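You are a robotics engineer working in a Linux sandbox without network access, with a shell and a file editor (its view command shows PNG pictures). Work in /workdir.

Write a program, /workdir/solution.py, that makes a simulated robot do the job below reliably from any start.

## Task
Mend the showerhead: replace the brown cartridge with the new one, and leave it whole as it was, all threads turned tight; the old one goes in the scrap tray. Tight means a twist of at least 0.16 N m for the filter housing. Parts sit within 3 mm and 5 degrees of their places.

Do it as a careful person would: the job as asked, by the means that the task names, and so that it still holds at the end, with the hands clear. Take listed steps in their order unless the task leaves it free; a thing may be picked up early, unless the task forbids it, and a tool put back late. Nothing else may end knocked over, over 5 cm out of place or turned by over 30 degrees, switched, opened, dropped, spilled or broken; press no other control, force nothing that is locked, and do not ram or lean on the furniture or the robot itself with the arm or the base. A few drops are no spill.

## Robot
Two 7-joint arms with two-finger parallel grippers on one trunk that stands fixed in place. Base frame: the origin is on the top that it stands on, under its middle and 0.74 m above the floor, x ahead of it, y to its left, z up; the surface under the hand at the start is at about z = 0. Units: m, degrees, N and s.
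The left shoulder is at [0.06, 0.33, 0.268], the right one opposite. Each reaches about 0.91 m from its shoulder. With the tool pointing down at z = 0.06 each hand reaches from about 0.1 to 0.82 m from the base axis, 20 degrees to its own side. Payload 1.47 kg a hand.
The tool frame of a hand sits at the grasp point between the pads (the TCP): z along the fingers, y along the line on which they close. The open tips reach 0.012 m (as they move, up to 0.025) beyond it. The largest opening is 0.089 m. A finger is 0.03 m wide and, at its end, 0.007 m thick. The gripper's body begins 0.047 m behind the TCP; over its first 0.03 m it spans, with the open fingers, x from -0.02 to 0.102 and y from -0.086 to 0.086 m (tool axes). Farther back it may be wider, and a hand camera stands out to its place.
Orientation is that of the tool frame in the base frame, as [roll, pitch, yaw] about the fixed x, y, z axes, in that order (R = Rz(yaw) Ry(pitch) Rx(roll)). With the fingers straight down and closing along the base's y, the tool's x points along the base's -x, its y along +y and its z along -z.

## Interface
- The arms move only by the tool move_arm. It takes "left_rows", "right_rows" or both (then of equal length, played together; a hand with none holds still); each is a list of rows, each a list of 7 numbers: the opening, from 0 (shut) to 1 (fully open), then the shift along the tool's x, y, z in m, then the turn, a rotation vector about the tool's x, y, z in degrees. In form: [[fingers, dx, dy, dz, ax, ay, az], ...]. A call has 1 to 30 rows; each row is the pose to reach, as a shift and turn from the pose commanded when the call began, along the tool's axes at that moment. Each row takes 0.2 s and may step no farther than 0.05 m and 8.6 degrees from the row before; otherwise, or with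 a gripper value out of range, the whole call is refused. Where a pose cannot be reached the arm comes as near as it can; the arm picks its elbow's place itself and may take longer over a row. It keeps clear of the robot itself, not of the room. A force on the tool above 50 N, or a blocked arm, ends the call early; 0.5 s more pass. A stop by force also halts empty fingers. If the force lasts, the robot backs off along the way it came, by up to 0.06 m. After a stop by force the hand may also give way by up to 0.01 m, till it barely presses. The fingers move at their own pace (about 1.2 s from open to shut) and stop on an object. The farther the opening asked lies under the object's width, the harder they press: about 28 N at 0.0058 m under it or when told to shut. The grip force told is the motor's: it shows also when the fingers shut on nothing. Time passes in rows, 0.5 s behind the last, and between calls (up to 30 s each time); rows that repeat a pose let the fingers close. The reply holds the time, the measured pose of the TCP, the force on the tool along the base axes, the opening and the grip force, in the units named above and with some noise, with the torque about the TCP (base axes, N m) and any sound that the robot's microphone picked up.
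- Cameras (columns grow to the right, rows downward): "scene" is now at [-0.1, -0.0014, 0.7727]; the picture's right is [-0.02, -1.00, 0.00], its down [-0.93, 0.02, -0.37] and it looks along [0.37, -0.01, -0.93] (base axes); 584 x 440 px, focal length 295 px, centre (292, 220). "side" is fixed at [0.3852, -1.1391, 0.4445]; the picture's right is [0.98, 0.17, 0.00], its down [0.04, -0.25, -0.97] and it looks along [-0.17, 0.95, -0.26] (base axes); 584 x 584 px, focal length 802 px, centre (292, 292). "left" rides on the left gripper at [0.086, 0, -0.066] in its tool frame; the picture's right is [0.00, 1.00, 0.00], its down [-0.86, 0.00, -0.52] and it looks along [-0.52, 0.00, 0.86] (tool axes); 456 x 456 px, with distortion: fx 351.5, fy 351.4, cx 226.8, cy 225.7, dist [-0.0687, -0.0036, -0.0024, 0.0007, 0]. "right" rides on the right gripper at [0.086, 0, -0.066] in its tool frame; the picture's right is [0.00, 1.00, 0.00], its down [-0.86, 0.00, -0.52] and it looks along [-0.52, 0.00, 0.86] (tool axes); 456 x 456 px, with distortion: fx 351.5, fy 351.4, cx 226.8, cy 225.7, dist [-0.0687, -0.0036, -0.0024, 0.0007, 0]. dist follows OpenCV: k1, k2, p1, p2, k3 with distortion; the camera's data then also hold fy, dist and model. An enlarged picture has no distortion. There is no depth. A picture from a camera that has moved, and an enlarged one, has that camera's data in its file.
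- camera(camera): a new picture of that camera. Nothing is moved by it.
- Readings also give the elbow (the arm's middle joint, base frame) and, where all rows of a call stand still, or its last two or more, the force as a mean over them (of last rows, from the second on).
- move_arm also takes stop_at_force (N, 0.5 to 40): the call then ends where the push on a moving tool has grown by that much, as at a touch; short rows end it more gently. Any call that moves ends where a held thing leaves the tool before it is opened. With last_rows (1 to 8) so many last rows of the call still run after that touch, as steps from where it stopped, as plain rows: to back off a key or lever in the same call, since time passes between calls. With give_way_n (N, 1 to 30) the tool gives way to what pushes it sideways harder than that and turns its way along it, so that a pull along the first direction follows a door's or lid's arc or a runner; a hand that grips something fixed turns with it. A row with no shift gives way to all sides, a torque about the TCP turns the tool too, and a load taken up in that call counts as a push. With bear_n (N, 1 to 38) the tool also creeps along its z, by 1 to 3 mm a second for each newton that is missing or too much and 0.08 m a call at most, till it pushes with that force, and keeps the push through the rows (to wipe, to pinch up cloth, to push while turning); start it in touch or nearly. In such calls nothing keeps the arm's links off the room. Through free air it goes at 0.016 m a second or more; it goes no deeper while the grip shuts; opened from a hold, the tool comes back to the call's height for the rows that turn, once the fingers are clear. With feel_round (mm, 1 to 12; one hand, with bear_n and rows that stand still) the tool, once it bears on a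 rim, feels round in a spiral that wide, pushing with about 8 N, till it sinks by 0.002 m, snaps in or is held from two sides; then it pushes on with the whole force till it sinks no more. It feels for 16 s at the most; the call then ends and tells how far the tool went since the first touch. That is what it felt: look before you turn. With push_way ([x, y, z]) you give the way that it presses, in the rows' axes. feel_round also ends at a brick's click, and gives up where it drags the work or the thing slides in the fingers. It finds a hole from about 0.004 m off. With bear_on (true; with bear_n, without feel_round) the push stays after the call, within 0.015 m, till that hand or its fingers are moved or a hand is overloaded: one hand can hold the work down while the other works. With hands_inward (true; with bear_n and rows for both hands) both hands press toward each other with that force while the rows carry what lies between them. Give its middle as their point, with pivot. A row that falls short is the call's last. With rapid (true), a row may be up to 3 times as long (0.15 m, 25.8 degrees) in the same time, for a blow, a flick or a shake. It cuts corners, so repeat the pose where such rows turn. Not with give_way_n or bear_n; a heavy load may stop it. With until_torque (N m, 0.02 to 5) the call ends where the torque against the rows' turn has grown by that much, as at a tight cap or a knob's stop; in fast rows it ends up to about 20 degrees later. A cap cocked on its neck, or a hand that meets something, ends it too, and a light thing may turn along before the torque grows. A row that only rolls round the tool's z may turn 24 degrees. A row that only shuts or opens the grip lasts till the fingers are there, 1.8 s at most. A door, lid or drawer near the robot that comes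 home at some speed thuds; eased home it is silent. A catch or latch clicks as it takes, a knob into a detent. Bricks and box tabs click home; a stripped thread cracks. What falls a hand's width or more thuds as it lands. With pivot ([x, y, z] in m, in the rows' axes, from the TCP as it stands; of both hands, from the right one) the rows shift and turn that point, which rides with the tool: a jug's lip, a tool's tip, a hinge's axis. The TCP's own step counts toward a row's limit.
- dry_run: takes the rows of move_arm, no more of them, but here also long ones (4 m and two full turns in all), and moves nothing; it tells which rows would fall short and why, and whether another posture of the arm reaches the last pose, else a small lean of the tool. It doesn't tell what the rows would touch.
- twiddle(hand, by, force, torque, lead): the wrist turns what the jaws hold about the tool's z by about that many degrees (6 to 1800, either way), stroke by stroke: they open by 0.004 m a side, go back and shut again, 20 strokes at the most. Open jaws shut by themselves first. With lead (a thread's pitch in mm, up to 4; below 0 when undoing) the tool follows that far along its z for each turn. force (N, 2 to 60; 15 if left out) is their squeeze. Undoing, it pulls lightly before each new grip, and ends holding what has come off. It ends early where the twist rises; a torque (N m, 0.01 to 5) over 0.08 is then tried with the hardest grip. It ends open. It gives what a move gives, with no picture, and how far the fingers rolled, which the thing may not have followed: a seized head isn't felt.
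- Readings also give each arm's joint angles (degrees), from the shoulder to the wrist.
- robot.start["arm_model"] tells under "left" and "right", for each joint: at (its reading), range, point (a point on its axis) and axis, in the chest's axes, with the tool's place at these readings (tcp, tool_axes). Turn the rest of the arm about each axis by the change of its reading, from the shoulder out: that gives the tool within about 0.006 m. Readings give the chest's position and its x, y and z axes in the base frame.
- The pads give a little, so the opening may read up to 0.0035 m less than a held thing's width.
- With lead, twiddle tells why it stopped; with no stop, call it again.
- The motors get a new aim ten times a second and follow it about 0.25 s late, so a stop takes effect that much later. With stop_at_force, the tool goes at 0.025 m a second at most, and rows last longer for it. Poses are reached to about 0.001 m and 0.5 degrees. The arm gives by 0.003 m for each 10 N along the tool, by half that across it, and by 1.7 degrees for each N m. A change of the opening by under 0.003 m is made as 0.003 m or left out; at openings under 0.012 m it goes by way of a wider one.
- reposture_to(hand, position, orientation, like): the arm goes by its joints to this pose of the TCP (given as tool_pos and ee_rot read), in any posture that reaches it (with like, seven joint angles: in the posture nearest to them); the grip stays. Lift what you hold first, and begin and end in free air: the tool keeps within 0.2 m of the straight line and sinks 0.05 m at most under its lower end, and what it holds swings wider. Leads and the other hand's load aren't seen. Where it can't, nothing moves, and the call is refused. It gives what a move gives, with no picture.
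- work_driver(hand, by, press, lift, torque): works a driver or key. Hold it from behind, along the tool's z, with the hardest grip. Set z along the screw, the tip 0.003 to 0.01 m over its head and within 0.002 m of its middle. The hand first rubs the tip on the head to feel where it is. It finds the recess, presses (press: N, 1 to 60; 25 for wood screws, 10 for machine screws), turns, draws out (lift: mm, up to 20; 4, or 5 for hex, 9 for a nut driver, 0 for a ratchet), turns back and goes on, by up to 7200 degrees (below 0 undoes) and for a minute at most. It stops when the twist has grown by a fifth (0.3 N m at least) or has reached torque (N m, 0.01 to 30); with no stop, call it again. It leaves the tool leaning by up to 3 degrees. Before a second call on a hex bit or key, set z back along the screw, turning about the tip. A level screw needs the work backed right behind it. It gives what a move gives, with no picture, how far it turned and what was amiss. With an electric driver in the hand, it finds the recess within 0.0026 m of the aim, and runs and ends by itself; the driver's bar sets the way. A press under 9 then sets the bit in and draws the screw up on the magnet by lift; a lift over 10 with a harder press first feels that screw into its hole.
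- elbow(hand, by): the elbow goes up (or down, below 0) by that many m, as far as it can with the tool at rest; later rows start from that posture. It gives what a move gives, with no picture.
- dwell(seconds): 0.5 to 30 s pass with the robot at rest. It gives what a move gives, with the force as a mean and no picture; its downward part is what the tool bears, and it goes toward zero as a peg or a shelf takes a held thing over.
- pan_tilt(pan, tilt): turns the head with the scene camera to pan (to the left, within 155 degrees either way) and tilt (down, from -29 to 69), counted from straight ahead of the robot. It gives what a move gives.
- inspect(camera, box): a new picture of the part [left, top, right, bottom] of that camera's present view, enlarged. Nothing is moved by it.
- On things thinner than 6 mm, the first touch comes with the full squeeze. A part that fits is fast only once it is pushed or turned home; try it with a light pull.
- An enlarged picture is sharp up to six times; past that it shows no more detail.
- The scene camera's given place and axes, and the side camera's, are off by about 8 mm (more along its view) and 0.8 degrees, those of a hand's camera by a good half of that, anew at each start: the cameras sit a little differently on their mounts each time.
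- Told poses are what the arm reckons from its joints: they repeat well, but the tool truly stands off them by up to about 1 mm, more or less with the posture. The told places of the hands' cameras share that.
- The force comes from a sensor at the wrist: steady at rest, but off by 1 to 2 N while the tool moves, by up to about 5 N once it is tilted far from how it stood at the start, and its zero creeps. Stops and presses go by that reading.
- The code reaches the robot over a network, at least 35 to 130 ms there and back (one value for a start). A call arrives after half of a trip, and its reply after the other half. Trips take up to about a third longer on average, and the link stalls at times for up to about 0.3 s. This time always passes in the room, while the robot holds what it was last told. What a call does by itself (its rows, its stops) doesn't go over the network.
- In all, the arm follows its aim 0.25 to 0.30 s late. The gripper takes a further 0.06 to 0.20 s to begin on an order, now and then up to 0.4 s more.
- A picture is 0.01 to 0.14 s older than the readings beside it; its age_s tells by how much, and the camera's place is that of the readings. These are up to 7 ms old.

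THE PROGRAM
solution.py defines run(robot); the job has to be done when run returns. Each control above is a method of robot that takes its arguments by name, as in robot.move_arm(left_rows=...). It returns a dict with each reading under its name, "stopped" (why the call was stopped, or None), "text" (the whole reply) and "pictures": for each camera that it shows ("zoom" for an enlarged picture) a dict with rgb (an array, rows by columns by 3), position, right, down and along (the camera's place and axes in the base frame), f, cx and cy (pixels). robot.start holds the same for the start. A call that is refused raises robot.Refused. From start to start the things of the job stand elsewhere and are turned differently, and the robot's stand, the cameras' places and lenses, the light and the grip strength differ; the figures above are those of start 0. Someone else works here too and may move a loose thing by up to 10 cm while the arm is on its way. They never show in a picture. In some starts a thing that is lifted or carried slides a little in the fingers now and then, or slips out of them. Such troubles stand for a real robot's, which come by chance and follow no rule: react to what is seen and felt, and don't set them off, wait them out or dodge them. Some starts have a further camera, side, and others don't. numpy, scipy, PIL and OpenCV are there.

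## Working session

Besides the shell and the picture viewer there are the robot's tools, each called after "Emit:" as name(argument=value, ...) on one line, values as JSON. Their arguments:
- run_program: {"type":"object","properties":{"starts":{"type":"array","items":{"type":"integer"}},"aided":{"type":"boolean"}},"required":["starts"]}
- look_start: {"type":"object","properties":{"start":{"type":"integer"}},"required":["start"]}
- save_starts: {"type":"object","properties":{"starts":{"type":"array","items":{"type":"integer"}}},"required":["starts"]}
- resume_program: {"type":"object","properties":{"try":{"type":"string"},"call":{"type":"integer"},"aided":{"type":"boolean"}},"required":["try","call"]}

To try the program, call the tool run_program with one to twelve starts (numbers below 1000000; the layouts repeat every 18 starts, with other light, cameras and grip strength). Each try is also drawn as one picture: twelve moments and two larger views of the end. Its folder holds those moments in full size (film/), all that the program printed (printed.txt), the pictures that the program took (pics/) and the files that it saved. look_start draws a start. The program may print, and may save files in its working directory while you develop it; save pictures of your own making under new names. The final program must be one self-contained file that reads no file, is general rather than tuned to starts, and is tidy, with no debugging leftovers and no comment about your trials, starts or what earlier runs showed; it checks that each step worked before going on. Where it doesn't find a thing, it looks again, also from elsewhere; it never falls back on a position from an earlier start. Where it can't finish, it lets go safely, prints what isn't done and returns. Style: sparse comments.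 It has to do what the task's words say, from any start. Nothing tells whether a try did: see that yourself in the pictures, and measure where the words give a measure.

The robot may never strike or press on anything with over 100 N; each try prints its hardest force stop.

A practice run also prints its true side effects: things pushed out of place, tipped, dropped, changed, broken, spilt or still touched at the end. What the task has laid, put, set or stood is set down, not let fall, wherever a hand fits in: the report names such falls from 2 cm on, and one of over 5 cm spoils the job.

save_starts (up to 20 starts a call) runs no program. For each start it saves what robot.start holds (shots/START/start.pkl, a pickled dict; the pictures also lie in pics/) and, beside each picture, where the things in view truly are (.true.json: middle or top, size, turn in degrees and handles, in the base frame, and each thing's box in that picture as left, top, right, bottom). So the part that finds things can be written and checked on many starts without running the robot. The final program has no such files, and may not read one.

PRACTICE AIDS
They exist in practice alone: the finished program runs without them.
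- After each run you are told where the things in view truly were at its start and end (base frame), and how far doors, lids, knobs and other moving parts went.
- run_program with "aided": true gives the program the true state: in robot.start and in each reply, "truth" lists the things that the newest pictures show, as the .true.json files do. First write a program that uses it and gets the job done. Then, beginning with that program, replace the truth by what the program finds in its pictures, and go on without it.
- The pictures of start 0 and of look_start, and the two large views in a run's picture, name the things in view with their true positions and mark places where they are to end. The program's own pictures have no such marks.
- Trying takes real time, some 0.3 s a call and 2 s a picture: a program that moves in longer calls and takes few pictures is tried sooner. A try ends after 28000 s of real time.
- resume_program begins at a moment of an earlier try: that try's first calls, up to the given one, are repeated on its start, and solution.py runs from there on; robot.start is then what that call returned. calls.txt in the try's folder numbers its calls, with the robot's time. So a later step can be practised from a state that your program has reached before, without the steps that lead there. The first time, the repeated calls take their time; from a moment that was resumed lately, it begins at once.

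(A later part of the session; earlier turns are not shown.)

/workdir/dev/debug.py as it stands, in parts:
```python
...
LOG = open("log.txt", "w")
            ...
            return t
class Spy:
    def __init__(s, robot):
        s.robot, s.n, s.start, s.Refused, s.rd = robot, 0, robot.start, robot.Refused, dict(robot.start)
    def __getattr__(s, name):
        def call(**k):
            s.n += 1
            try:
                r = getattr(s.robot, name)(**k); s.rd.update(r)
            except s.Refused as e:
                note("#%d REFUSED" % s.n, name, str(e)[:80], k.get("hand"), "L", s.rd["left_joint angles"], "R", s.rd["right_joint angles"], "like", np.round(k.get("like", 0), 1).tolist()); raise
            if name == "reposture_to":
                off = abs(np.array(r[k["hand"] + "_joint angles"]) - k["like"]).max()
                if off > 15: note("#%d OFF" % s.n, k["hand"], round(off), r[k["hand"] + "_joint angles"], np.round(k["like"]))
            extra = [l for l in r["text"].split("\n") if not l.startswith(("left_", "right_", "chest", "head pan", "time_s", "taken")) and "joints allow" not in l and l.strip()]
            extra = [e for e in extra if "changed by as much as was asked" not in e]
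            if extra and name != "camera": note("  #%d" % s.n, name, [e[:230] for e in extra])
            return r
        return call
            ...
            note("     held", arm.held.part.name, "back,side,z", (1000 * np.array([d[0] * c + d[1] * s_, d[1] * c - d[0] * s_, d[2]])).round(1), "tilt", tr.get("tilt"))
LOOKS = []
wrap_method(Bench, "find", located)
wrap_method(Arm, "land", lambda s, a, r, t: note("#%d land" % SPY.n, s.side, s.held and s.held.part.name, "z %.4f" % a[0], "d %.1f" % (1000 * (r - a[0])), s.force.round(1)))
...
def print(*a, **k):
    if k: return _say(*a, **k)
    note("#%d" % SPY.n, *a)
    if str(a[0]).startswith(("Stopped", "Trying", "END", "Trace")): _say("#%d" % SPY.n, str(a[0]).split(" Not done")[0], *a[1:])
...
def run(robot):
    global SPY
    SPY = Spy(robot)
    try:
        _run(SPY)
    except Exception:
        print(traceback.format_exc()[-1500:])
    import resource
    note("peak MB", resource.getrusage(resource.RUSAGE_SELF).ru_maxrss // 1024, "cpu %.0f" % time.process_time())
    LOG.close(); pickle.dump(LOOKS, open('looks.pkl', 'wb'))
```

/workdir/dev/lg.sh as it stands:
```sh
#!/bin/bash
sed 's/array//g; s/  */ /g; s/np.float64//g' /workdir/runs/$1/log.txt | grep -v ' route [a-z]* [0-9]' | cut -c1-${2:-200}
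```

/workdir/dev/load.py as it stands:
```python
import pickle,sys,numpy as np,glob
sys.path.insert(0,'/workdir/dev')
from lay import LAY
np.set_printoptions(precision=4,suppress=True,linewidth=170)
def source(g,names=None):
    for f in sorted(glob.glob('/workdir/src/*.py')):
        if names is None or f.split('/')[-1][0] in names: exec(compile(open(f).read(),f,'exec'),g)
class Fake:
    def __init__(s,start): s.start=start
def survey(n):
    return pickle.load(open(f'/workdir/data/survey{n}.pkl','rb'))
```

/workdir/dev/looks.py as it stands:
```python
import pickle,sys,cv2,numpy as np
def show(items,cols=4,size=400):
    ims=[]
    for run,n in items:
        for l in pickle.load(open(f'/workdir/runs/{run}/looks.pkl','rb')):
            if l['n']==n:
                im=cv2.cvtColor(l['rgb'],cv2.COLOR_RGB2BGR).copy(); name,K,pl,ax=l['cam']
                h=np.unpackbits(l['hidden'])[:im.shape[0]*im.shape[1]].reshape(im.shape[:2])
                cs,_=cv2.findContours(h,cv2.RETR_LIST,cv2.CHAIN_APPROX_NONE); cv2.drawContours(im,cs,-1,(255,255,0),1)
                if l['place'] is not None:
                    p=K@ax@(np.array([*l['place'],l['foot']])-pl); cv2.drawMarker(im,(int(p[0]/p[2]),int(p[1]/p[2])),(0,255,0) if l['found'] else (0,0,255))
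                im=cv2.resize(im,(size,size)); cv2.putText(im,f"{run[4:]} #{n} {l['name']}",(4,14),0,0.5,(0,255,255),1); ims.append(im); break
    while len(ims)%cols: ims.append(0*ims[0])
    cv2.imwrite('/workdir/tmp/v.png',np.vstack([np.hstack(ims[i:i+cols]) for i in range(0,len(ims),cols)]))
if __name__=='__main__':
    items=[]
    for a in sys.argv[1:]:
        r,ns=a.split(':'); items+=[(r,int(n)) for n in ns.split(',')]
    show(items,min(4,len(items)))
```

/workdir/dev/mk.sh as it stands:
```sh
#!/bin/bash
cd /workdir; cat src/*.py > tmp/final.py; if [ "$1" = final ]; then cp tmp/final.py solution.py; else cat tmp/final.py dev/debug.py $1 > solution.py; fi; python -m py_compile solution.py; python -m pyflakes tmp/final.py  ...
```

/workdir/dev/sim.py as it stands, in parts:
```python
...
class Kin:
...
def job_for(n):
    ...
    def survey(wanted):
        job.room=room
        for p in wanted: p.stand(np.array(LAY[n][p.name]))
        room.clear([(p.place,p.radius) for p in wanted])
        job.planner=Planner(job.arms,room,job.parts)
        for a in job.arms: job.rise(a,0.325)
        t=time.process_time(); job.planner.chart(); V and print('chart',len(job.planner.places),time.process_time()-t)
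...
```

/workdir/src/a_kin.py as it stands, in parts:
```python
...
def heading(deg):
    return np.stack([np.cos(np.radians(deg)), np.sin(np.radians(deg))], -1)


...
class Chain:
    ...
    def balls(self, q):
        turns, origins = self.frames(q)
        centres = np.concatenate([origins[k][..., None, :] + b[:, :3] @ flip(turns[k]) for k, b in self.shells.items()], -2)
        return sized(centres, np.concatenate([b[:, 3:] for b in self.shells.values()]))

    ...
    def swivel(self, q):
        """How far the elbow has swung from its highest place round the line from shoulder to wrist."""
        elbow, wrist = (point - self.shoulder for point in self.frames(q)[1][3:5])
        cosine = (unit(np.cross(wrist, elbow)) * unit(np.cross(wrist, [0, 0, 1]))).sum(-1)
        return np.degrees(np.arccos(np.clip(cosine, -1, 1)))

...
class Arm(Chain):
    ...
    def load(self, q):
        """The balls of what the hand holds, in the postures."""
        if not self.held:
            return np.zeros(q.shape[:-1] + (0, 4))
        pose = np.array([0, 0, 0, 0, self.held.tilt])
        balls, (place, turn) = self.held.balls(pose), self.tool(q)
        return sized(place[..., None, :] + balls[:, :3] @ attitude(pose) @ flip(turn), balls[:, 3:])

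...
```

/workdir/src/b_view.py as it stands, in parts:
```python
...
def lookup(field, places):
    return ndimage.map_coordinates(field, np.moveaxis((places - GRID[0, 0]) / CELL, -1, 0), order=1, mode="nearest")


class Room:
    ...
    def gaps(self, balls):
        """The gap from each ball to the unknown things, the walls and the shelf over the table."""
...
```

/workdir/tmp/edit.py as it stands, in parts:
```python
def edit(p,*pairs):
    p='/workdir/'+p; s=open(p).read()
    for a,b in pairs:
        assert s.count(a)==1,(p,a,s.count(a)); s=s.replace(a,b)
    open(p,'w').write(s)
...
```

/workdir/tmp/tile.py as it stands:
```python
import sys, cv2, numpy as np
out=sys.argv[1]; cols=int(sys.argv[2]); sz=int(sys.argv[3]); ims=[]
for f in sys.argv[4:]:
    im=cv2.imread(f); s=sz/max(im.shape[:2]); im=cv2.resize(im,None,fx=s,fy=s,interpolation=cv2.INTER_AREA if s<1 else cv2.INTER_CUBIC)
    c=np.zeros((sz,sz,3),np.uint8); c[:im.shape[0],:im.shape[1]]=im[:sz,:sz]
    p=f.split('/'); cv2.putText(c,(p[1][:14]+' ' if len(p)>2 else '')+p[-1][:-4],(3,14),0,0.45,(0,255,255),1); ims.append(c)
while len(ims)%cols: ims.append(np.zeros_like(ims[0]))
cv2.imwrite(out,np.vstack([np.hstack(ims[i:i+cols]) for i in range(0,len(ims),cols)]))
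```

Emit:
run_program(starts=[62,49,54,38,41,42,43,37,39,52,47,45], aided=true)

```text
start 62: the program ran to its end; ended at 1115 s after 807 calls; force stops 0; side effects: none; picture: runs/037_start62/film.png
truly, at the start (base frame, m): spray head middle [0.112, 0.174, 0.028], turned -114.0 degrees; new cartridge middle [0.105, -0.004, 0.027], turned 172.0 degrees; filter housing middle [0.112, 0.174, 0.088], turned -114.0 degrees; scrap tray top [0.267, 0.385, 0.004], turned -138.0 degrees; leaflet middle [0.34, -0.036, 0.133], turned -130.0 degrees; pen pot middle [0.491, 0.258, 0.05], turned -142.0 degrees; scrap tray middle [0.267, 0.385, 0.011], turned -138.0 degrees
truly, at the end (base frame, m): spray head middle [0.114, 0.177, 0.028], turned -95.0 degrees; new cartridge middle [0.114, 0.178, 0.051], turned -70.0 degrees; filter housing middle [0.114, 0.177, 0.088], turned 96.0 degrees; brown cartridge middle [0.268, 0.386, 0.031], turned -28.0 degrees; scrap tray top [0.267, 0.385, 0.004], turned -138.0 degrees; pen pot middle [0.491, 0.258, 0.05], turned -142.0 degrees; leaflet middle [0.34, -0.036, 0.133], turned -130.0 degrees; scrap tray middle [0.267, 0.385, 0.011], turned -138.0 degrees; pen pot middle [0.859, 0.315, 0.05], turned -144.0 degrees

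start 49: the program ran to its end; ended at 844 s after 604 calls; force stops 0; side effects: none; picture: runs/037_start49/film.png
truly, at the start (base frame, m): spray head middle [0.195, -0.346, 0.028], turned -107.0 degrees; new cartridge middle [0.2, -0.459, 0.027], turned -6.0 degrees; filter housing middle [0.195, -0.346, 0.088], turned -107.0 degrees; scrap tray top [0.136, -0.121, 0.004], turned 12.0 degrees; pen pot middle [0.365, 0.03, 0.05], turned -97.0 degrees; leaflet middle [0.459, -0.3, 0.133], turned -107.0 degrees; scrap tray middle [0.136, -0.121, 0.011], turned 12.0 degrees
truly, at the end (base frame, m): spray head middle [0.194, -0.349, 0.028], turned 138.0 degrees; new cartridge middle [0.194, -0.35, 0.051], turned -62.0 degrees; filter housing middle [0.194, -0.349, 0.088], turned -64.0 degrees; brown cartridge middle [0.136, -0.122, 0.031], turned -72.0 degrees; scrap tray top [0.136, -0.121, 0.004], turned 12.0 degrees; leaflet middle [0.459, -0.3, 0.133], turned -107.0 degrees; scrap tray middle [0.136, -0.121, 0.011], turned 12.0 degrees; face tissues box middle [0.585, -0.83, 0.06], turned -81.0 degrees
#333 Trying again: the right arm found no route.

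start 54: the program ran to its end; ended at 806 s after 542 calls; force stops 0; side effects: none; picture: runs/037_start54/film.png
truly, at the start (base frame, m): spray head middle [0.208, -0.071, 0.028], turned -42.0 degrees; new cartridge middle [0.134, -0.234, 0.027], turned -86.0 degrees; filter housing middle [0.208, -0.071, 0.088], turned -42.0 degrees; scrap tray top [0.171, 0.155, 0.004], turned -120.0 degrees; pen pot middle [0.365, 0.13, 0.05], turned -97.0 degrees; leaflet middle [0.475, -0.182, 0.133], turned -101.0 degrees; scrap tray middle [0.171, 0.155, 0.011], turned -120.0 degrees
truly, at the end (base frame, m): spray head middle [0.207, -0.071, 0.028], turned -21.0 degrees; new cartridge middle [0.207, -0.072, 0.051], turned 66.0 degrees; filter housing middle [0.207, -0.071, 0.088], turned 150.0 degrees; brown cartridge middle [0.173, 0.154, 0.031], turned -96.0 degrees; scrap tray top [0.171, 0.155, 0.004], turned -120.0 degrees; leaflet middle [0.475, -0.182, 0.133], turned -101.0 degrees; pen pot middle [0.365, 0.13, 0.05], turned -97.0 degrees; scrap tray middle [0.171, 0.155, 0.011], turned -120.0 degrees

start 38: the program ran to its end; ended at 962 s after 686 calls; force stops 0; side effects: none; picture: runs/037_start38/film.png
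truly, at the start (base frame, m): spray head middle [0.155, 0.225, 0.028], turned -91.0 degrees; new cartridge middle [0.247, 0.025, 0.027], turned -167.0 degrees; filter housing middle [0.155, 0.225, 0.088], turned -91.0 degrees; scrap tray top [0.226, 0.478, 0.004], turned -87.0 degrees; leaflet middle [0.418, 0.227, 0.133], turned -89.0 degrees; pen pot middle [0.365, 0.53, 0.05], turned -97.0 degrees; scrap tray middle [0.226, 0.478, 0.011], turned -87.0 degrees
truly, at the end (base frame, m): spray head middle [0.155, 0.226, 0.028], turned 153.0 degrees; new cartridge middle [0.155, 0.226, 0.051], turned 136.0 degrees; filter housing middle [0.155, 0.226, 0.088], turned -49.0 degrees; brown cartridge middle [0.226, 0.478, 0.031], turned -160.0 degrees; scrap tray top [0.226, 0.478, 0.004], turned -87.0 degrees; leaflet middle [0.418, 0.227, 0.133], turned -89.0 degrees; scrap tray middle [0.226, 0.478, 0.011], turned -87.0 degrees; pen pot middle [0.365, 0.53, 0.05], turned -97.0 degrees
#60 Trying again: the spray head slipped out of the fingers.

start 41: the program ran to its end; ended at 946 s after 706 calls; force stops 0; side effects: none; picture: runs/037_start41/film.png
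truly, at the start (base frame, m): spray head middle [0.049, 0.172, 0.028], turned -120.0 degrees; new cartridge middle [0.154, 0.02, 0.027], turned -168.0 degrees; filter housing middle [0.049, 0.172, 0.088], turned -120.0 degrees; scrap tray top [0.29, 0.368, 0.004], turned -118.0 degrees; pen pot middle [0.421, 0.187, 0.05], turned -142.0 degrees; leaflet middle [0.277, -0.089, 0.133], turned -140.0 degrees; scrap tray middle [0.29, 0.368, 0.011], turned -118.0 degrees; pen pot middle [0.788, 0.244, 0.05], turned -144.0 degrees
truly, at the end (base frame, m): spray head middle [0.053, 0.174, 0.028], turned -109.0 degrees; new cartridge middle [0.053, 0.175, 0.051], turned -151.0 degrees; filter housing middle [0.053, 0.174, 0.088], turned 41.0 degrees; brown cartridge middle [0.291, 0.37, 0.031], turned -152.0 degrees; scrap tray top [0.29, 0.368, 0.004], turned -118.0 degrees; pen pot middle [0.788, 0.244, 0.05], turned -144.0 degrees; pen pot middle [0.421, 0.187, 0.05], turned -142.0 degrees; leaflet middle [0.288, -0.098, 0.133], turned -137.0 degrees; scrap tray middle [0.29, 0.368, 0.011], turned -118.0 degrees
#305 Trying again: the brown cartridge slipped out of the fingers.
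#387 Trying again: the new cartridge has moved.

start 42: the program ran to its end; ended at 847 s after 573 calls; force stops 0; side effects: none; picture: runs/037_start42/film.png
truly, at the start (base frame, m): spray head middle [0.181, -0.111, 0.028], turned -30.0 degrees; new cartridge middle [0.183, -0.36, 0.027], turned -92.0 degrees; filter housing middle [0.181, -0.111, 0.088], turned -30.0 degrees; scrap tray top [0.125, 0.106, 0.004], turned -95.0 degrees; leaflet middle [0.471, -0.222, 0.133], turned -98.0 degrees; pen pot middle [0.365, 0.13, 0.05], turned -97.0 degrees; face tissues box middle [0.585, -0.73, 0.06], turned -81.0 degrees; scrap tray middle [0.125, 0.106, 0.011], turned -95.0 degrees
truly, at the end (base frame, m): spray head middle [0.187, -0.11, 0.028], turned -25.0 degrees; new cartridge middle [0.187, -0.11, 0.051], turned -47.0 degrees; filter housing middle [0.187, -0.11, 0.088], turned 154.0 degrees; brown cartridge middle [0.126, 0.107, 0.031], turned 56.0 degrees; scrap tray top [0.125, 0.106, 0.004], turned -95.0 degrees; scrap tray middle [0.125, 0.106, 0.011], turned -95.0 degrees; leaflet middle [0.471, -0.222, 0.133], turned -98.0 degrees; face tissues box middle [0.585, -0.73, 0.06], turned -81.0 degrees; pen pot middle [0.365, 0.13, 0.05], turned -97.0 degrees
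#290 Trying again: the hand met something at the new cartridge.

start 43: the program ran to its end; ended at 880 s after 593 calls; force stops 0; side effects: none; picture: runs/037_start43/film.png
truly, at the start (base frame, m): spray head middle [0.128, 0.04, 0.028], turned 108.0 degrees; new cartridge middle [0.046, 0.152, 0.027], turned -88.0 degrees; filter housing middle [0.128, 0.04, 0.088], turned 108.0 degrees; scrap tray top [0.079, -0.189, 0.004], turned 87.0 degrees
truly, at the end (base frame, m): spray head middle [0.128, 0.04, 0.028], turned 119.0 degrees; new cartridge middle [0.127, 0.04, 0.051], turned -119.0 degrees; filter housing middle [0.128, 0.04, 0.088], turned -96.0 degrees; brown cartridge middle [0.081, -0.189, 0.031], turned -101.0 degrees; scrap tray top [0.079, -0.189, 0.004], turned 87.0 degrees; scrap tray middle [0.079, -0.189, 0.011], turned 87.0 degrees; leaflet middle [-0.184, 0.104, 0.133], turned 91.0 degrees; pen pot middle [-0.115, -0.18, 0.05], turned 83.0 degrees
#264 Trying again: the two hands did not get to the brown cartridge.

start 37: the program ran to its end; ended at 925 s after 635 calls; force stops 0; side effects: none; picture: runs/037_start37/film.png
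truly, at the start (base frame, m): spray head middle [0.159, -0.202, 0.028], turned -75.0 degrees; new cartridge middle [0.246, -0.527, 0.027], turned -54.0 degrees; filter housing middle [0.159, -0.202, 0.088], turned -75.0 degrees; scrap tray top [0.171, 0.067, 0.004], turned -119.0 degrees; pen pot middle [0.365, 0.03, 0.05], turned -97.0 degrees; leaflet middle [0.475, -0.295, 0.133], turned -95.0 degrees; scrap tray middle [0.171, 0.067, 0.011], turned -119.0 degrees
truly, at the end (base frame, m): spray head middle [0.158, -0.201, 0.028], turned -149.0 degrees; new cartridge middle [0.159, -0.2, 0.051], turned -54.0 degrees; filter housing middle [0.158, -0.201, 0.088], turned 44.0 degrees; brown cartridge middle [0.173, 0.066, 0.031], turned -54.0 degrees; leaflet middle [0.475, -0.295, 0.133], turned -95.0 degrees; scrap tray middle [0.171, 0.067, 0.011], turned -119.0 degrees; pen pot middle [0.365, 0.03, 0.05], turned -97.0 degrees

start 39: the program ran to its end; ended at 785 s after 573 calls; force stops 0; side effects: none; picture: runs/037_start39/film.png
truly, at the start (base frame, m): spray head middle [0.109, -0.151, 0.028], turned -122.0 degrees; new cartridge middle [0.254, -0.403, 0.027], turned 122.0 degrees; filter housing middle [0.109, -0.151, 0.088], turned -122.0 degrees; scrap tray top [0.211, 0.051, 0.004], turned -57.0 degrees; leaflet middle [0.469, -0.258, 0.133], turned -96.0 degrees; pen pot middle [0.365, 0.03, 0.05], turned -97.0 degrees; scrap tray middle [0.211, 0.051, 0.011], turned -57.0 degrees; face tissues box middle [0.585, -0.83, 0.06], turned -81.0 degrees
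truly, at the end (base frame, m): spray head middle [0.11, -0.155, 0.028], turned -117.0 degrees; new cartridge middle [0.111, -0.155, 0.051], turned -50.0 degrees; filter housing middle [0.11, -0.155, 0.088], turned -6.0 degrees; brown cartridge middle [0.212, 0.052, 0.031], turned -37.0 degrees; scrap tray top [0.211, 0.051, 0.004], turned -57.0 degrees; leaflet middle [0.469, -0.258, 0.133], turned -96.0 degrees; scrap tray middle [0.211, 0.051, 0.011], turned -57.0 degrees; pen pot middle [0.365, 0.03, 0.05], turned -97.0 degrees; face tissues box middle [0.585, -0.83, 0.06], turned -81.0 degrees
#289 Trying again: the new cartridge slipped out of the fingers.

start 52: the program ran to its end; ended at 743 s after 526 calls; force stops 0; side effects: none; picture: runs/037_start52/film.png
truly, at the start (base frame, m): spray head middle [0.214, 0.213, 0.028], turned -123.0 degrees; new cartridge middle [0.158, -0.033, 0.027], turned -68.0 degrees; filter housing middle [0.214, 0.213, 0.088], turned -123.0 degrees; scrap tray top [0.181, 0.484, 0.004], turned -65.0 degrees; pen pot middle [0.365, 0.53, 0.05], turned -97.0 degrees; leaflet middle [0.461, 0.244, 0.133], turned -91.0 degrees; scrap tray middle [0.181, 0.484, 0.011], turned -65.0 degrees; face tissues box middle [0.585, -0.33, 0.06], turned -81.0 degrees; pen pot middle [0.585, 0.83, 0.05], turned -99.0 degrees
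truly, at the end (base frame, m): spray head middle [0.212, 0.213, 0.028], turned -115.0 degrees; new cartridge middle [0.212, 0.214, 0.051], turned -55.0 degrees; vitamin cartridge middle [0.212, 0.213, 0.084], turned 173.0 degrees; strainer middle [0.212, 0.213, 0.098], turned 173.0 degrees; filter housing middle [0.212, 0.213, 0.088], turned 82.0 degrees; brown cartridge middle [0.181, 0.482, 0.031], turned -104.0 degrees; scrap tray top [0.181, 0.484, 0.004], turned -65.0 degrees; leaflet middle [0.461, 0.244, 0.133], turned -91.0 degrees; pen pot middle [0.365, 0.53, 0.05], turned -97.0 degrees; scrap tray middle [0.181, 0.484, 0.011], turned -65.0 degrees; pen pot middle [0.585, 0.83, 0.05], turned -99.0 degrees

start 47: the program ran to its end; ended at 1015 s after 630 calls; force stops 0; side effects: none; picture: runs/037_start47/film.png
truly, at the start (base frame, m): spray head middle [0.161, -0.027, 0.028], turned -90.0 degrees; new cartridge middle [0.182, -0.245, 0.027], turned -173.0 degrees; filter housing middle [0.161, -0.027, 0.088], turned -90.0 degrees; scrap tray top [0.227, 0.148, 0.004], turned -90.0 degrees; pen pot middle [0.365, 0.13, 0.05], turned -97.0 degrees; leaflet middle [0.473, -0.22, 0.133], turned -108.0 degrees; scrap tray middle [0.227, 0.148, 0.011], turned -90.0 degrees
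truly, at the end (base frame, m): spray head middle [0.161, -0.027, 0.028], turned -94.0 degrees; new cartridge middle [0.161, -0.027, 0.051], turned 168.0 degrees; filter housing middle [0.161, -0.027, 0.088], turned 70.0 degrees; brown cartridge middle [0.229, 0.149, 0.031], turned -63.0 degrees; scrap tray top [0.227, 0.148, 0.004], turned -90.0 degrees; leaflet middle [0.473, -0.22, 0.133], turned -108.0 degrees; scrap tray middle [0.227, 0.148, 0.011], turned -90.0 degrees; pen pot middle [0.365, 0.13, 0.05], turned -97.0 degrees
#244 Trying again: the two hands did not get to the brown cartridge.

start 45: the program ran to its end; ended at 744 s after 499 calls; force stops 0; side effects: none; picture: runs/037_start45/film.png
truly, at the start (base frame, m): spray head middle [0.157, -0.002, 0.028], turned 125.0 degrees; new cartridge middle [0.073, 0.169, 0.027], turned 23.0 degrees; filter housing middle [0.157, -0.002, 0.088], turned 125.0 degrees; scrap tray top [0.034, -0.188, 0.004], turned 90.0 degrees
truly, at the end (base frame, m): spray head middle [0.159, -0.003, 0.028], turned -163.0 degrees; new cartridge middle [0.16, -0.002, 0.051], turned -34.0 degrees; filter housing middle [0.159, -0.003, 0.088], turned -56.0 degrees; brown cartridge middle [0.034, -0.189, 0.031], turned 37.0 degrees; scrap tray top [0.034, -0.188, 0.004], turned 90.0 degrees; scrap tray middle [0.034, -0.188, 0.011], turned 90.0 degrees; leaflet middle [-0.204, 0.083, 0.133], turned 86.0 degrees
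#268 Trying again: the new cartridge has moved.
```

```bash
cd /workdir; cp -r src bak/src_037; grep -h 'peak MB' runs/037_*/log.txt | tr '\n' ';'; echo; for s in 38 39 42 45; do echo "== $s"; dev/lg.sh 037_start$s 170 | grep -B6 -A5 -m1 'Trying'; done
```

```text
peak MB 267 cpu 112;peak MB 272 cpu 124;peak MB 312 cpu 63;peak MB 259 cpu 73;peak MB 271 cpu 75;peak MB 268 cpu 79;peak MB 268 cpu 97;peak MB 282 cpu 167;peak MB 275 cpu 70;peak MB 278 cpu 60;peak MB 275 cpu 74;peak MB 262 cpu 139;
== 38
#52 locate spray head right [0.155 0.2254] err [0. 0.4] z 0.199 0
#56 transfer spray head ('right', ([ 0.16, -0.05]), 'tilt', 15, '', 'ease 0.022', ([-376., -376., -332., -288., -288., -288.]), ([0.1005, 0.2155, 0.2155, 0.2155, 0.1005, 
 #58 move_arm ['stopped in row 5 (right hand): the held thing left the tool; the commanded pose is now the measured one']
#58 SLIP right spray head hand [ 0.1751 0.2197 0.181 -376.4482 15.0001] gap 0.0061 t 115.7
 right [('spray head', [0.156, 0.222, 0.028], 0, None)]
 scene [('spray head', [0.156, 0.222, 0.028], 0, None)]
#60 Trying again: the spray head slipped out of the fingers.
#64 transfer spray head ('right', ([ 0.16, -0.05]), 'tilt', 0, '', 'ease 0.020', ([ 0., 0., 0., -48., -96., -96., -96.]), ([0.19 , 0.099, 0.214, 0.214, 0.214, 0.099, 0.19
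#68 begin right [ 0.175 0.2194 0.1902 -360.1 -0. ] dq 3.0 ease 0.020 None
#69 locate spray head right [0.1564 0.2219] err [ 0.4 -0.1] z 0.254 0
#69 transfer spray head ('right', ([ 0.16, -0.05]), 'tilt', 0, '', 'ease 0.011', ([ 0., 0., 0., -36., -72., -72., -72.]), ([0.19 , 0.099, 0.164, 0.164, 0.164, 0.099, 0.19
#72 begin right [ 0.1564 0.2217 0.1899 -360.1 -0. ] dq 1.0 ease 0.011 None
== 39
#280 locate new cartridge right [ 0.254 -0.4022] err [0. 0.8] z 0.159 0
#285 transfer new cartridge ('right', 'spray head', 'tilt', 0, 'swing', 'ease 0.019', ([120., 120.]), ([0.056, 0.19 ])) 0.3s
 #287 move_arm ['heard: thud', 'stopped in row 7 (right hand): the held thing left the tool; the commanded pose is now the measured one']
#287 SLIP right new cartridge hand [ 0.2547 -0.4025 0.1908 120. 0. ] gap 0.0076 t 413.5
 right [('new cartridge', [0.255, -0.404, 0.027], 0, None)]
 scene [('new cartridge', [0.255, -0.404, 0.027], 0, None), ('strainer', [0.219, -0.168, 0.026], 0, None)]
#289 Trying again: the new cartridge slipped out of the fingers.
#293 transfer new cartridge ('right', 'spray head', 'tilt', 0, 'swing', 'ease 0.021', ([132., 132., 132.]), ([0.19 , 0.056, 0.19 ])) 2.1s
#297 begin right [ 0.2547 -0.4027 0.1901 132.3 0. ] dq 2.0 ease 0.021 None
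#298 locate new cartridge right [ 0.2539 -0.4031] err [-1.1 0.9] z 0.253 0
#302 locate new cartridge right [ 0.2547 -0.4035] err [-0.3 0.5] z 0.159 0
#306 transfer new cartridge ('right', 'spray head', 'tilt', 0, 'swing', 'ease 0.021', ([132., 132.]), ([0.056, 0.19 ])) 0.3s
== 42
#267 locate brown cartridge right [0.1268 0.1076] err [0.8 0.6] z 0.230 0
#267 transfer new cartridge ('left', ([ 0.31, -0.05]), 'tilt', 15, 'swing', 'ease 0.010', ([32., 32., 32.]), ([0.19 , 0.0575, 0.19 ])) 5.2s
#283 begin left [ 0.2142 -0.3413 0.1897 391.2978 14.8003] dq 1.0 ease 0.010 None
#284 locate new cartridge left [ 0.183 -0.361] err [ 0. -1.] z 0.234 0
#286 locate new cartridge left [ 0.1828 -0.3618] err [-0.2 -1.8] z 0.141 0
 #290 move_arm ["left hand out of reach, approached as far as the arm can: row 7 (row 7: the arm would meet the robot's body; short by 0.004 m and 0.0 degrees)"]
#290 Trying again: the hand met something at the new cartridge.
#294 transfer new cartridge ('left', ([ 0.31, -0.05]), 'tilt', 15, 'swing', 'ease 0.010', ([20., 20., 20.]), ([0.19 , 0.0575, 0.19 ])) 5.0s
#299 begin left [ 0.2172 -0.3495 0.1899 379.8514 14.9001] dq 1.0 ease 0.010 None
#300 locate new cartridge left [ 0.1828 -0.3612] err [-0.2 -1.2] z 0.234 0
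#304 locate new cartridge left [ 0.1822 -0.3608] err [-0.8 -0.8] z 0.141 0
#308 transfer new cartridge ('left', ([ 0.31, -0.05]), 'tilt', 15, '', 'ease 0.013', ([380., 380., 418., 456., 456., 456.]), ([0.0575, 0.1725, 0.1725, 0.1725, 0.0575, 0.1
== 45
#245 land left brown cartridge z 0.0645 d 0.0 [ 0.1 -0.9 3.4]
#251 locate brown cartridge left [ 0.0346 -0.1888] err [0.6 0.2] z 0.235 0
#251 transfer new cartridge ('right', 'spray head', 'tilt', 0, '', 'ease 0.031', ([228., 228., 228., 186., 144., 144., 144.]), ([0.19 , 0.056, 0.127, 0.127, 0.127, 0.08 ,
#265 begin right [ 0.0734 0.166 0.189 -132.0016 -0.3 ] dq 0.0 ease 0.031 None
#266 locate new cartridge right [0.0722 0.1676] err [-0.8 -1.4] z 0.255 0
#268 locate new cartridge right [0.0954 0.1224] err [-0.6 0.4] z 0.161 0
#268 Trying again: the new cartridge has moved.
#272 transfer new cartridge ('right', 'spray head', 'tilt', 0, '', 'ease 0.029', ([204., 204., 204., 174., 144., 144., 144.]), ([0.19 , 0.056, 0.127, 0.127, 0.127, 0.08 ,
#277 begin right [ 0.0944 0.1222 0.1895 -156. 0.1 ] dq 6.0 ease 0.029 None
#278 locate new cartridge right [0.0952 0.1218] err [-0.8 -0.2] z 0.255 0
#282 locate new cartridge right [0.0958 0.122 ] err [-0.2 0. ] z 0.161 0
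#285 transfer new cartridge ('right', 'spray head', 'tilt', 0, '', 'ease 0.031', ([-156., -156., -186., -216., -216., -216.]), ([0.056, 0.127, 0.127, 0.127, 0.08 , 0.19 ]
```

```bash
cd /workdir; dev/lg.sh 037_start41 170 | awk '/^#(29[5-9]|3[0-9][0-9]|4[0-5][0-9]) /{p=1} /^#4[6-9][0-9]/{p=0} p' | head -70; python - <<'E'
import pickle
last=None
for l in pickle.load(open('/workdir/runs/037_start41/looks.pkl','rb')):
    for t in l['truth'] or []:
        if t['name']=='leaflet' and t.get('centre')!=last: last=t.get('centre'); print(l['n'],last)
E
```

```text
#298 SLIP left brown cartridge hand [ 0.0438 0.1695 0.1318 -168.2 15. ] gap 0.0 t 430.9
 left [('strainer', [0.159, 0.102, 0.026], 0, None), ('brown cartridge', [0.049, 0.17, 0.077], 1, None)]
 scene [('strainer', [0.159, 0.102, 0.026], 0, None), ('brown cartridge', [0.049, 0.17, 0.077], 1, None)]
#305 Trying again: the brown cartridge slipped out of the fingers.
#314 begin left [ 0.044 0.1692 0.1902 -168.3259 15. ] dq 0.0 ease 0.010 None
#315 locate spray head left [0.0504 0.1706] err [1.4 0.6] z 0.235 0
#326 land right None z 0.0425 d -1.3 [-0.1 -0.7 7.1]
#338 transfer brown cartridge ('left', 'scrap tray', 'tilt', 15.0, 'swing', 'ease 0.015', ([-168., -168.]), ([0.1645, 0.19 ])) 0.4s
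#340 route left None [([-150., 51., -129., 150., -156., -68., 72.]), ([ 29., 29., 42., 100., 24., 76., 60.])] [ 108. 24. -148. 146. -148. -59. -108.] 1 5.6s
#354 begin left [ 0.288 0.3732 0.1893 -588.0776 15.0002] dq 5.0 ease 0.029 None
#355 locate scrap tray left [0.291 0.368] err [1. 0.] z 0.234 None
 held brown cartridge back,side,z [-5.1 -0.8 -8.3] tilt 1
#363 land left brown cartridge z 0.0645 d -24.9 [-0.3 0. 2. ]
#366 locate brown cartridge left [0.2896 0.3712] err [-1.4 1.2] z 0.234 0
#366 transfer new cartridge ('right', 'spray head', 'tilt', 0, '', 'ease 0.011', ([ 72., 72., 72., 144., 216., 216., 216.]), ([0.19 , 0.056, 0.127, 0.127, 0.127, 0.08 , 0
#382 begin right [ 0.1546 0.0199 0.1897 -287.9997 -0.2 ] dq 1.0 ease 0.011 None
#383 locate new cartridge right [0.1542 0.019 ] err [ 0.2 -1. ] z 0.253 0
#387 locate new cartridge right [0.2036 0.0532] err [-0.4 -0.8] z 0.159 0
#387 Trying again: the new cartridge has moved.
#391 transfer new cartridge ('right', 'spray head', 'tilt', 0, '', 'ease 0.010', ([120., 120., 120., 180., 240., 240., 240.]), ([0.19 , 0.056, 0.127, 0.127, 0.127, 0.08 ,
#397 begin right [ 0.2044 0.0528 0.1908 -239.5 -0. ] dq 3.0 ease 0.010 None
#398 locate new cartridge right [0.2046 0.0526] err [ 0.6 -1.4] z 0.253 0
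#400 locate new cartridge right [0.2044 0.0536] err [ 0.4 -0.4] z 0.158 0
#404 transfer new cartridge ('right', 'spray head', 'tilt', 0, '', 'ease 0.010', ([-240., -240., -228., -216., -216., -216.]), ([0.056, 0.127, 0.127, 0.127, 0.08 , 0.19 ]
#414 locate spray head right [0.051 0.1696] err [ 2. -0.4] z 0.189 0
 held new cartridge back,side,z [ 0.4 0.3 -29.4] tilt 0
#429 land right new cartridge z 0.0800 d 0.2 [-0.6 -6. 18. ]
#442 begin right [ 0.0508 0.1695 0.191 -143.701 0.3 ] dq 0.0 ease 0.023 None
#443 locate spray head right [0.0514 0.1694] err [1.4 0.4] z 0.253 0
#452 land right None z 0.1025 d -0.3 [ 0.1 -5.9 15.7]
#455 transfer vitamin cartridge ('right', 'spray head', 'tilt', 0, '', 'ease 0.016', ([192., 192., 192., 204., 216., 216., 216.]), ([0.19 , 0.0265, 0.1195, 0.1195, 0.1195
#459 begin right [ 0.16 0.0994 0.19 -168.1021 0.3 ] dq 2.0 ease 0.016 None
56 [0.277, -0.089, 0.133]
414 [0.288, -0.098, 0.133]
```

```bash
cd /workdir; python - <<'E'
import pickle
for l in pickle.load(open('/workdir/runs/037_start41/looks.pkl','rb')):
    print(l['n'],[t.get('centre') for t in l['truth'] or [] if t['name']=='leaflet'],end='; ')
E
echo; dev/lg.sh 037_start41 200 | grep -E '#(39[0-9]|40[0-9]|41[0-4]) ' ; python dev/looks.py 037_start41:383,387,398,400,414
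```

```text
56 [[0.277, -0.089, 0.133]]; 60 [[0.277, -0.089, 0.133]]; 194 [[0.277, -0.089, 0.133]]; 198 [[0.277, -0.089, 0.133]]; 225 []; 231 [[0.277, -0.089, 0.133]]; 235 [[0.277, -0.089, 0.133]]; 255 [[0.277, -0.089, 0.133]]; 281 [[0.277, -0.089, 0.133]]; 315 [[0.277, -0.089, 0.133]]; 355 [[0.277, -0.089, 0.133]]; 366 [[0.277, -0.089, 0.133]]; 383 [[0.277, -0.089, 0.133]]; 387 [[0.277, -0.089, 0.133]]; 398 [[0.277, -0.089, 0.133]]; 400 [[0.277, -0.089, 0.133]]; 414 [[0.288, -0.098, 0.133]]; 443 [[0.288, -0.098, 0.133]]; 460 [[0.288, -0.098, 0.133]]; 464 [[0.288, -0.098, 0.133]]; 479 [[0.288, -0.098, 0.133]]; 497 []; 499 []; 514 [[0.288, -0.098, 0.133]]; 532 [[0.288, -0.098, 0.133]]; 535 [[0.288, -0.098, 0.133]]; 
#391 transfer new cartridge ('right', 'spray head', 'tilt', 0, '', 'ease 0.010', ([120., 120., 120., 180., 240., 240., 240.]), ([0.19 , 0.056, 0.127, 0.127, 0.127, 0.08 , 0.19 ])) 3.5s
#397 begin right [ 0.2044 0.0528 0.1908 -239.5 -0. ] dq 3.0 ease 0.010 None
#398 locate new cartridge right [0.2046 0.0526] err [ 0.6 -1.4] z 0.253 0
#400 locate new cartridge right [0.2044 0.0536] err [ 0.4 -0.4] z 0.158 0
#404 transfer new cartridge ('right', 'spray head', 'tilt', 0, '', 'ease 0.010', ([-240., -240., -228., -216., -216., -216.]), ([0.056, 0.127, 0.127, 0.127, 0.08 , 0.19 ])) 0.1s
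#414 locate spray head right [0.051 0.1696] err [ 2. -0.4] z 0.189 0
```

View /workdir/tmp/v.png

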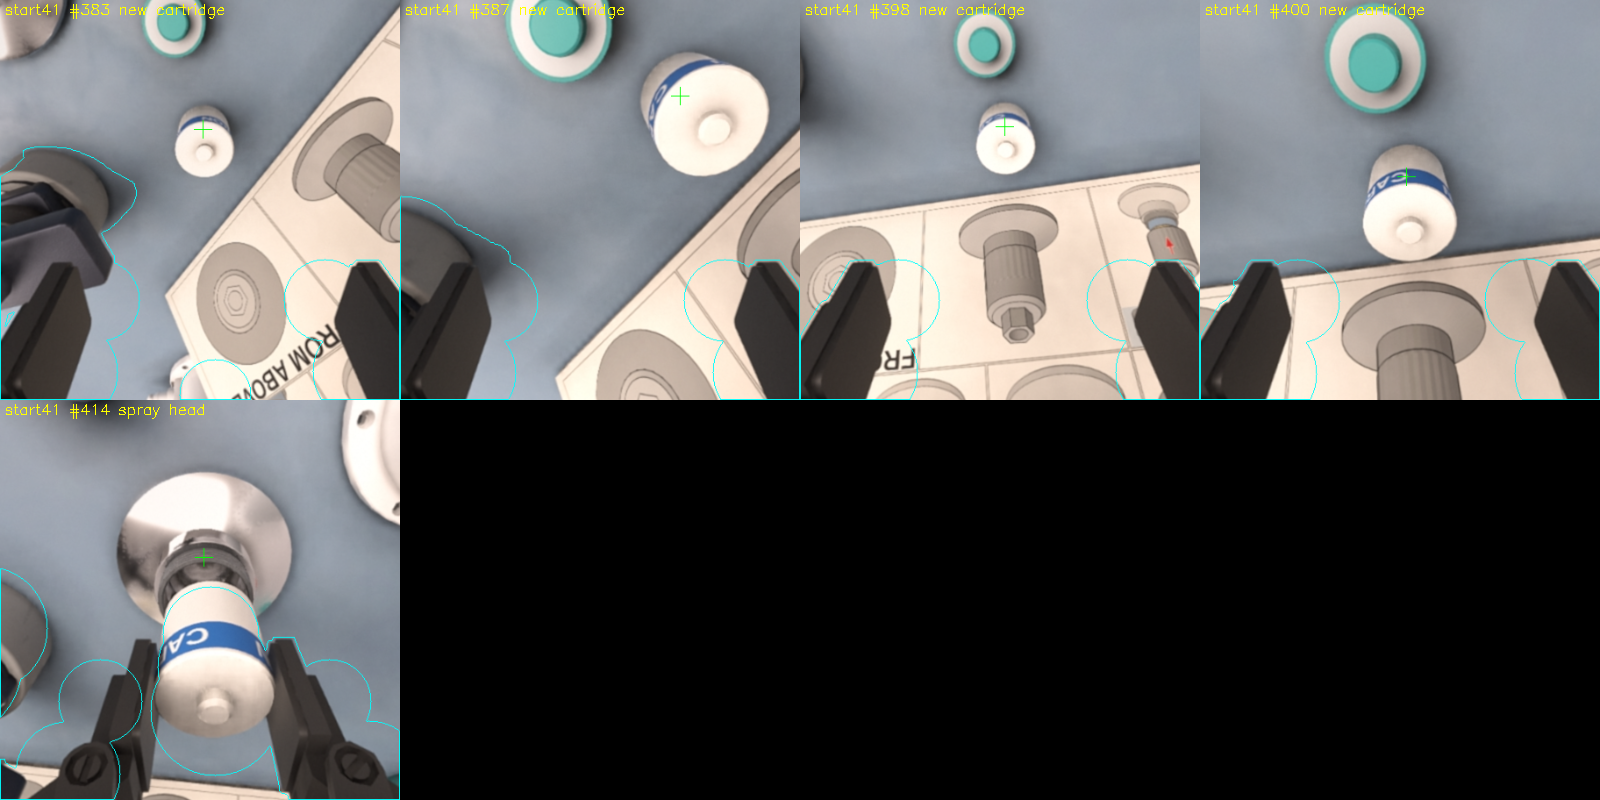

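```bash
cd /workdir; python - <<'E'
import pickle
for l in pickle.load(open('/workdir/runs/037_start41/looks.pkl','rb'))[:1]:
    print([t for t in l['truth'] if t['name'] in('leaflet','pen pot')])
E
ls runs/037_start41/pics | head -40 | tr '\n' ' '; ls runs/037_start41/film; sed -n 398,414p runs/037_start41/calls.txt | tr '\n' ';'; python tmp/tile.py tmp/v.png 3 500 $(ls runs/037_start41/pics/*.png | head -12)
```

```text
[{'name': 'pen pot', 'centre': [0.788, 0.244, 0.05], 'size': [0.08, 0.078, 0.1], 'yaw': -144.0, 'tilt': 0, 'foot_top_z': [0.0, 0.1]}, {'name': 'pen pot', 'centre': [0.421, 0.187, 0.05], 'size': [0.08, 0.078, 0.1], 'yaw': -142.0, 'tilt': 0, 'foot_top_z': [0.0, 0.1]}, {'name': 'leaflet', 'centre': [0.277, -0.089, 0.133], 'size': [0.42, 0.193, 0.265], 'yaw': -140.0, 'tilt': 0, 'foot_top_z': [0.0, 0.265]}]
000_left.json 000_left.png 000_right.json 000_right.png 000_scene.json 000_scene.png 000_side.json 000_side.png 002_scene.json 002_scene.png 004_scene.json 004_scene.png 006_scene.json 006_scene.png 008_scene.json 008_scene.png 010_scene.json 010_scene.png 017_right.json 017_right.png 022_left.json 022_left.png 032_right.json 032_right.png 036_left.json 036_left.png 040_left.json 040_left.png 043_right.json 043_right.png 048_left.json 048_left.png 068_right.json 068_right.png 072_right.json 072_right.png 225_right.json 225_right.png 229_right.json 229_right.png 00_0s.png
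01_20s.png
02_55s.png
03_122s.png
04_169s.png
05_233s.png
06_323s.png
07_431s.png
08_563s.png
09_694s.png
10_812s.png
11_946s.png
398 567.8 s camera;399 569.3 s move_arm;400 569.4 s camera;401 570.3 s move_arm;402 571.1 s move_arm;403 573.3 s move_arm;404 575.3 s move_arm;405 576.9 s move_arm;406 578.4 s move_arm;407 579.2 s move_arm;408 581.6 s move_arm;409 582.4 s move_arm;410 583.2 s move_arm;411 584.9 s move_arm;412 585.7 s move_arm;413 586.5 s move_arm;414 586.5 s camera;
```

View /workdir/runs/037_start41/film.png

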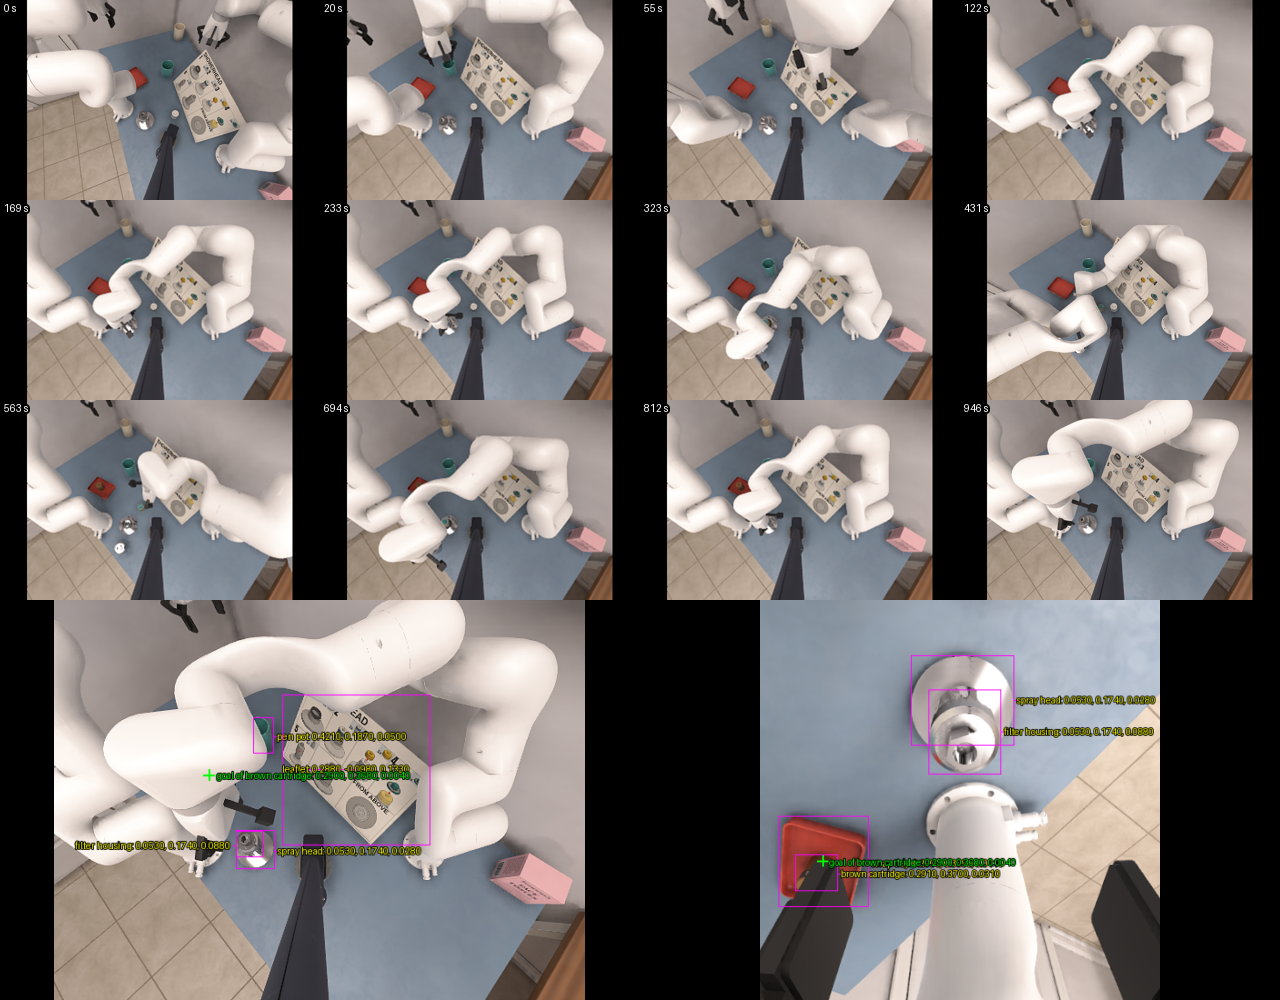

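```bash
cd /workdir; cat > solution.py <<'E'
def run(robot):
    def show(tag, r): print(tag, r["right_joint angles"], r["right_tool_pos"], r["right_force"], [t["centre"] for t in r.get("truth", []) if t["name"] == "leaflet"])
    show("start", robot.start)
    show("scene", robot.camera(camera="scene"))
    show("side", robot.camera(camera="side"))
    show("right", robot.camera(camera="right"))
E
python - <<'E'
import sys; sys.path.insert(0,'/workdir/tmp'); from edit import *
edit('dev/debug.py',('''            if name == "reposture_to":''','''            TRAIL.append((s.n, s.rd["left_joint angles"], s.rd["right_joint angles"], {t["name"] + str(round(t["centre"][0], 1)) * (t["name"] == "pen pot"): t for t in r.get("truth") or [] if "centre" in t}))
            if name == "reposture_to":'''),
('class Spy:','TRAIL, JOBS = [], []\nclass Spy:'),
('LOOKS = []','LOOKS = []\nwrap_method(Bench, "survey", lambda s, a, r, t: JOBS.append(s))'),
("LOG.close();","pickle.dump((TRAIL, JOBS and vars(JOBS[0].room) | dict(distance=None), robot.start['arm_model']), open('trail.pkl', 'wb'))\n    LOG.close();"))
E
```

```text
(no output)
```

Emit:
resume_program(try="037_start41", call=403, aided=true)

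```text
start 41: the program crashed; ended at 573 s after 1 calls; force stops 0; side effects: none; picture: runs/038_start41/film.png
truly, at the start (base frame, m): spray head middle [0.049, 0.172, 0.028], turned -120.0 degrees; new cartridge middle [0.154, 0.02, 0.027], turned -168.0 degrees; filter housing middle [0.049, 0.172, 0.088], turned -120.0 degrees; scrap tray top [0.29, 0.368, 0.004], turned -118.0 degrees; pen pot middle [0.421, 0.187, 0.05], turned -142.0 degrees; leaflet middle [0.277, -0.089, 0.133], turned -140.0 degrees; scrap tray middle [0.29, 0.368, 0.011], turned -118.0 degrees; pen pot middle [0.788, 0.244, 0.05], turned -144.0 degrees
truly, at the end (base frame, m): spray head middle [0.049, 0.17, 0.028], turned -101.0 degrees; new cartridge middle [0.204, 0.054, 0.027], turned -170.0 degrees; strainer middle [0.159, 0.102, 0.026], turned 163.0 degrees; filter housing middle [-0.081, 0.188, 0.044], turned 56.0 degrees; brown cartridge middle [0.291, 0.37, 0.031], turned -152.0 degrees; scrap tray top [0.29, 0.368, 0.004], turned -118.0 degrees; leaflet middle [0.288, -0.098, 0.133], turned -137.0 degrees; pen pot middle [0.421, 0.187, 0.05], turned -142.0 degrees; pen pot middle [0.788, 0.244, 0.05], turned -144.0 degrees; scrap tray middle [0.29, 0.368, 0.011], turned -118.0 degrees
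start [-42.7, -18.2, 113.9, 139.9, 28.9, 36.1, -72.2] [0.2045, 0.0536, 0.0559] [0.6, 0.1, -0.2] [[0.288, -0.098, 0.133]]
Traceback (most recent call last):
  File "solution.py", line 4, in run
    show("scene", robot.camera(camera="scene"))
    ~~~~^^^^^^^^^^^^^^^^^^^^^^^^^^^^^^^^^^^^^^^
  File "solution.py", line 2, in show
    def show(tag, r): print(tag, r["right_joint angles"], r["right_tool_pos"], r["right_force"], [t["centre"] for t in r.get("truth", []) if t["name"] == "leaflet"])
                                 ~^^^^^^^^^^^^^^^^^^^^^^
KeyError: 'right_joint angles'
```

```bash
cd /workdir; dev/mk.sh; cat > tmp/leaf.py <<'E'
import sys; sys.path.insert(0,'/workdir/dev')
import sim; from sim import *
P=sim._p
job=job_for(5); job.survey([job.head,job.tray,job.new]); room=job.room; arm=job.arms[1]
q=np.array([-42.7, -18.2, 113.9, 139.9, 28.9, 36.1, -72.2]); B=arm.balls(q)
c=np.array([0.277,-0.089]); u=heading(-140.); n=heading(-50.)
loc=np.column_stack([(B[:,:2]-c)@u,(B[:,:2]-c)@n+0.0965,B[:,2],B[:,3],arm.link,room.gaps(B)])
P(loc[np.argsort(loc[:,5])[:10]].round(3))
P('swivel',arm.swivel(q))
for a in (-0.23,-0.2,-0.15,-0.1,0,0.1,0.2): P(a,(100*lookup(room.height,c+a*u+(np.arange(-0.04,0.26,0.02)[:,None]-0.0965)*n)).round().astype(int))
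E
python tmp/leaf.py
```

```text
1669 tmp/final.py
[[ 0.247  0.132  0.268  0.05   1.    -0.018]
 [ 0.248  0.121  0.303  0.05   1.    -0.002]
 [-0.029 -0.017  0.146  0.022  6.     0.013]
 [-0.029 -0.017  0.168  0.022  6.     0.017]
 [ 0.25   0.109  0.338  0.05   1.     0.027]
 [-0.073 -0.053  0.048  0.014  6.     0.036]
 [-0.054 -0.057  0.136  0.034  6.     0.038]
 [-0.075 -0.053  0.072  0.014  6.     0.042]
 [-0.054 -0.057  0.161  0.034  6.     0.042]
 [-0.018 -0.063  0.136  0.034  6.     0.043]]
swivel 16.68109486101954
-0.23 [ 0  0  0  0  0  0  0  0  0  0  0  0  0  0 28]
-0.2 [ 0  0  3  8 12 15 18 22 21 12  8  5  3 16 28]
-0.15 [ 0  0  4 14 23 27 28 28 28 28 28 28  7 21 28]
-0.1 [ 0  0  4 14 24 28 28 28 28 28 28 28 28 28 28]
0 [ 0  0  4 15 24 28 28 28 28 28 26 19 15 11  6]
0.1 [ 0  0  5 15 21 24 28 28 28 28 28 28 16  6  1]
0.2 [ 0  0  3  7 10 13 26 27 28 28 26 22 19 15 11]
```

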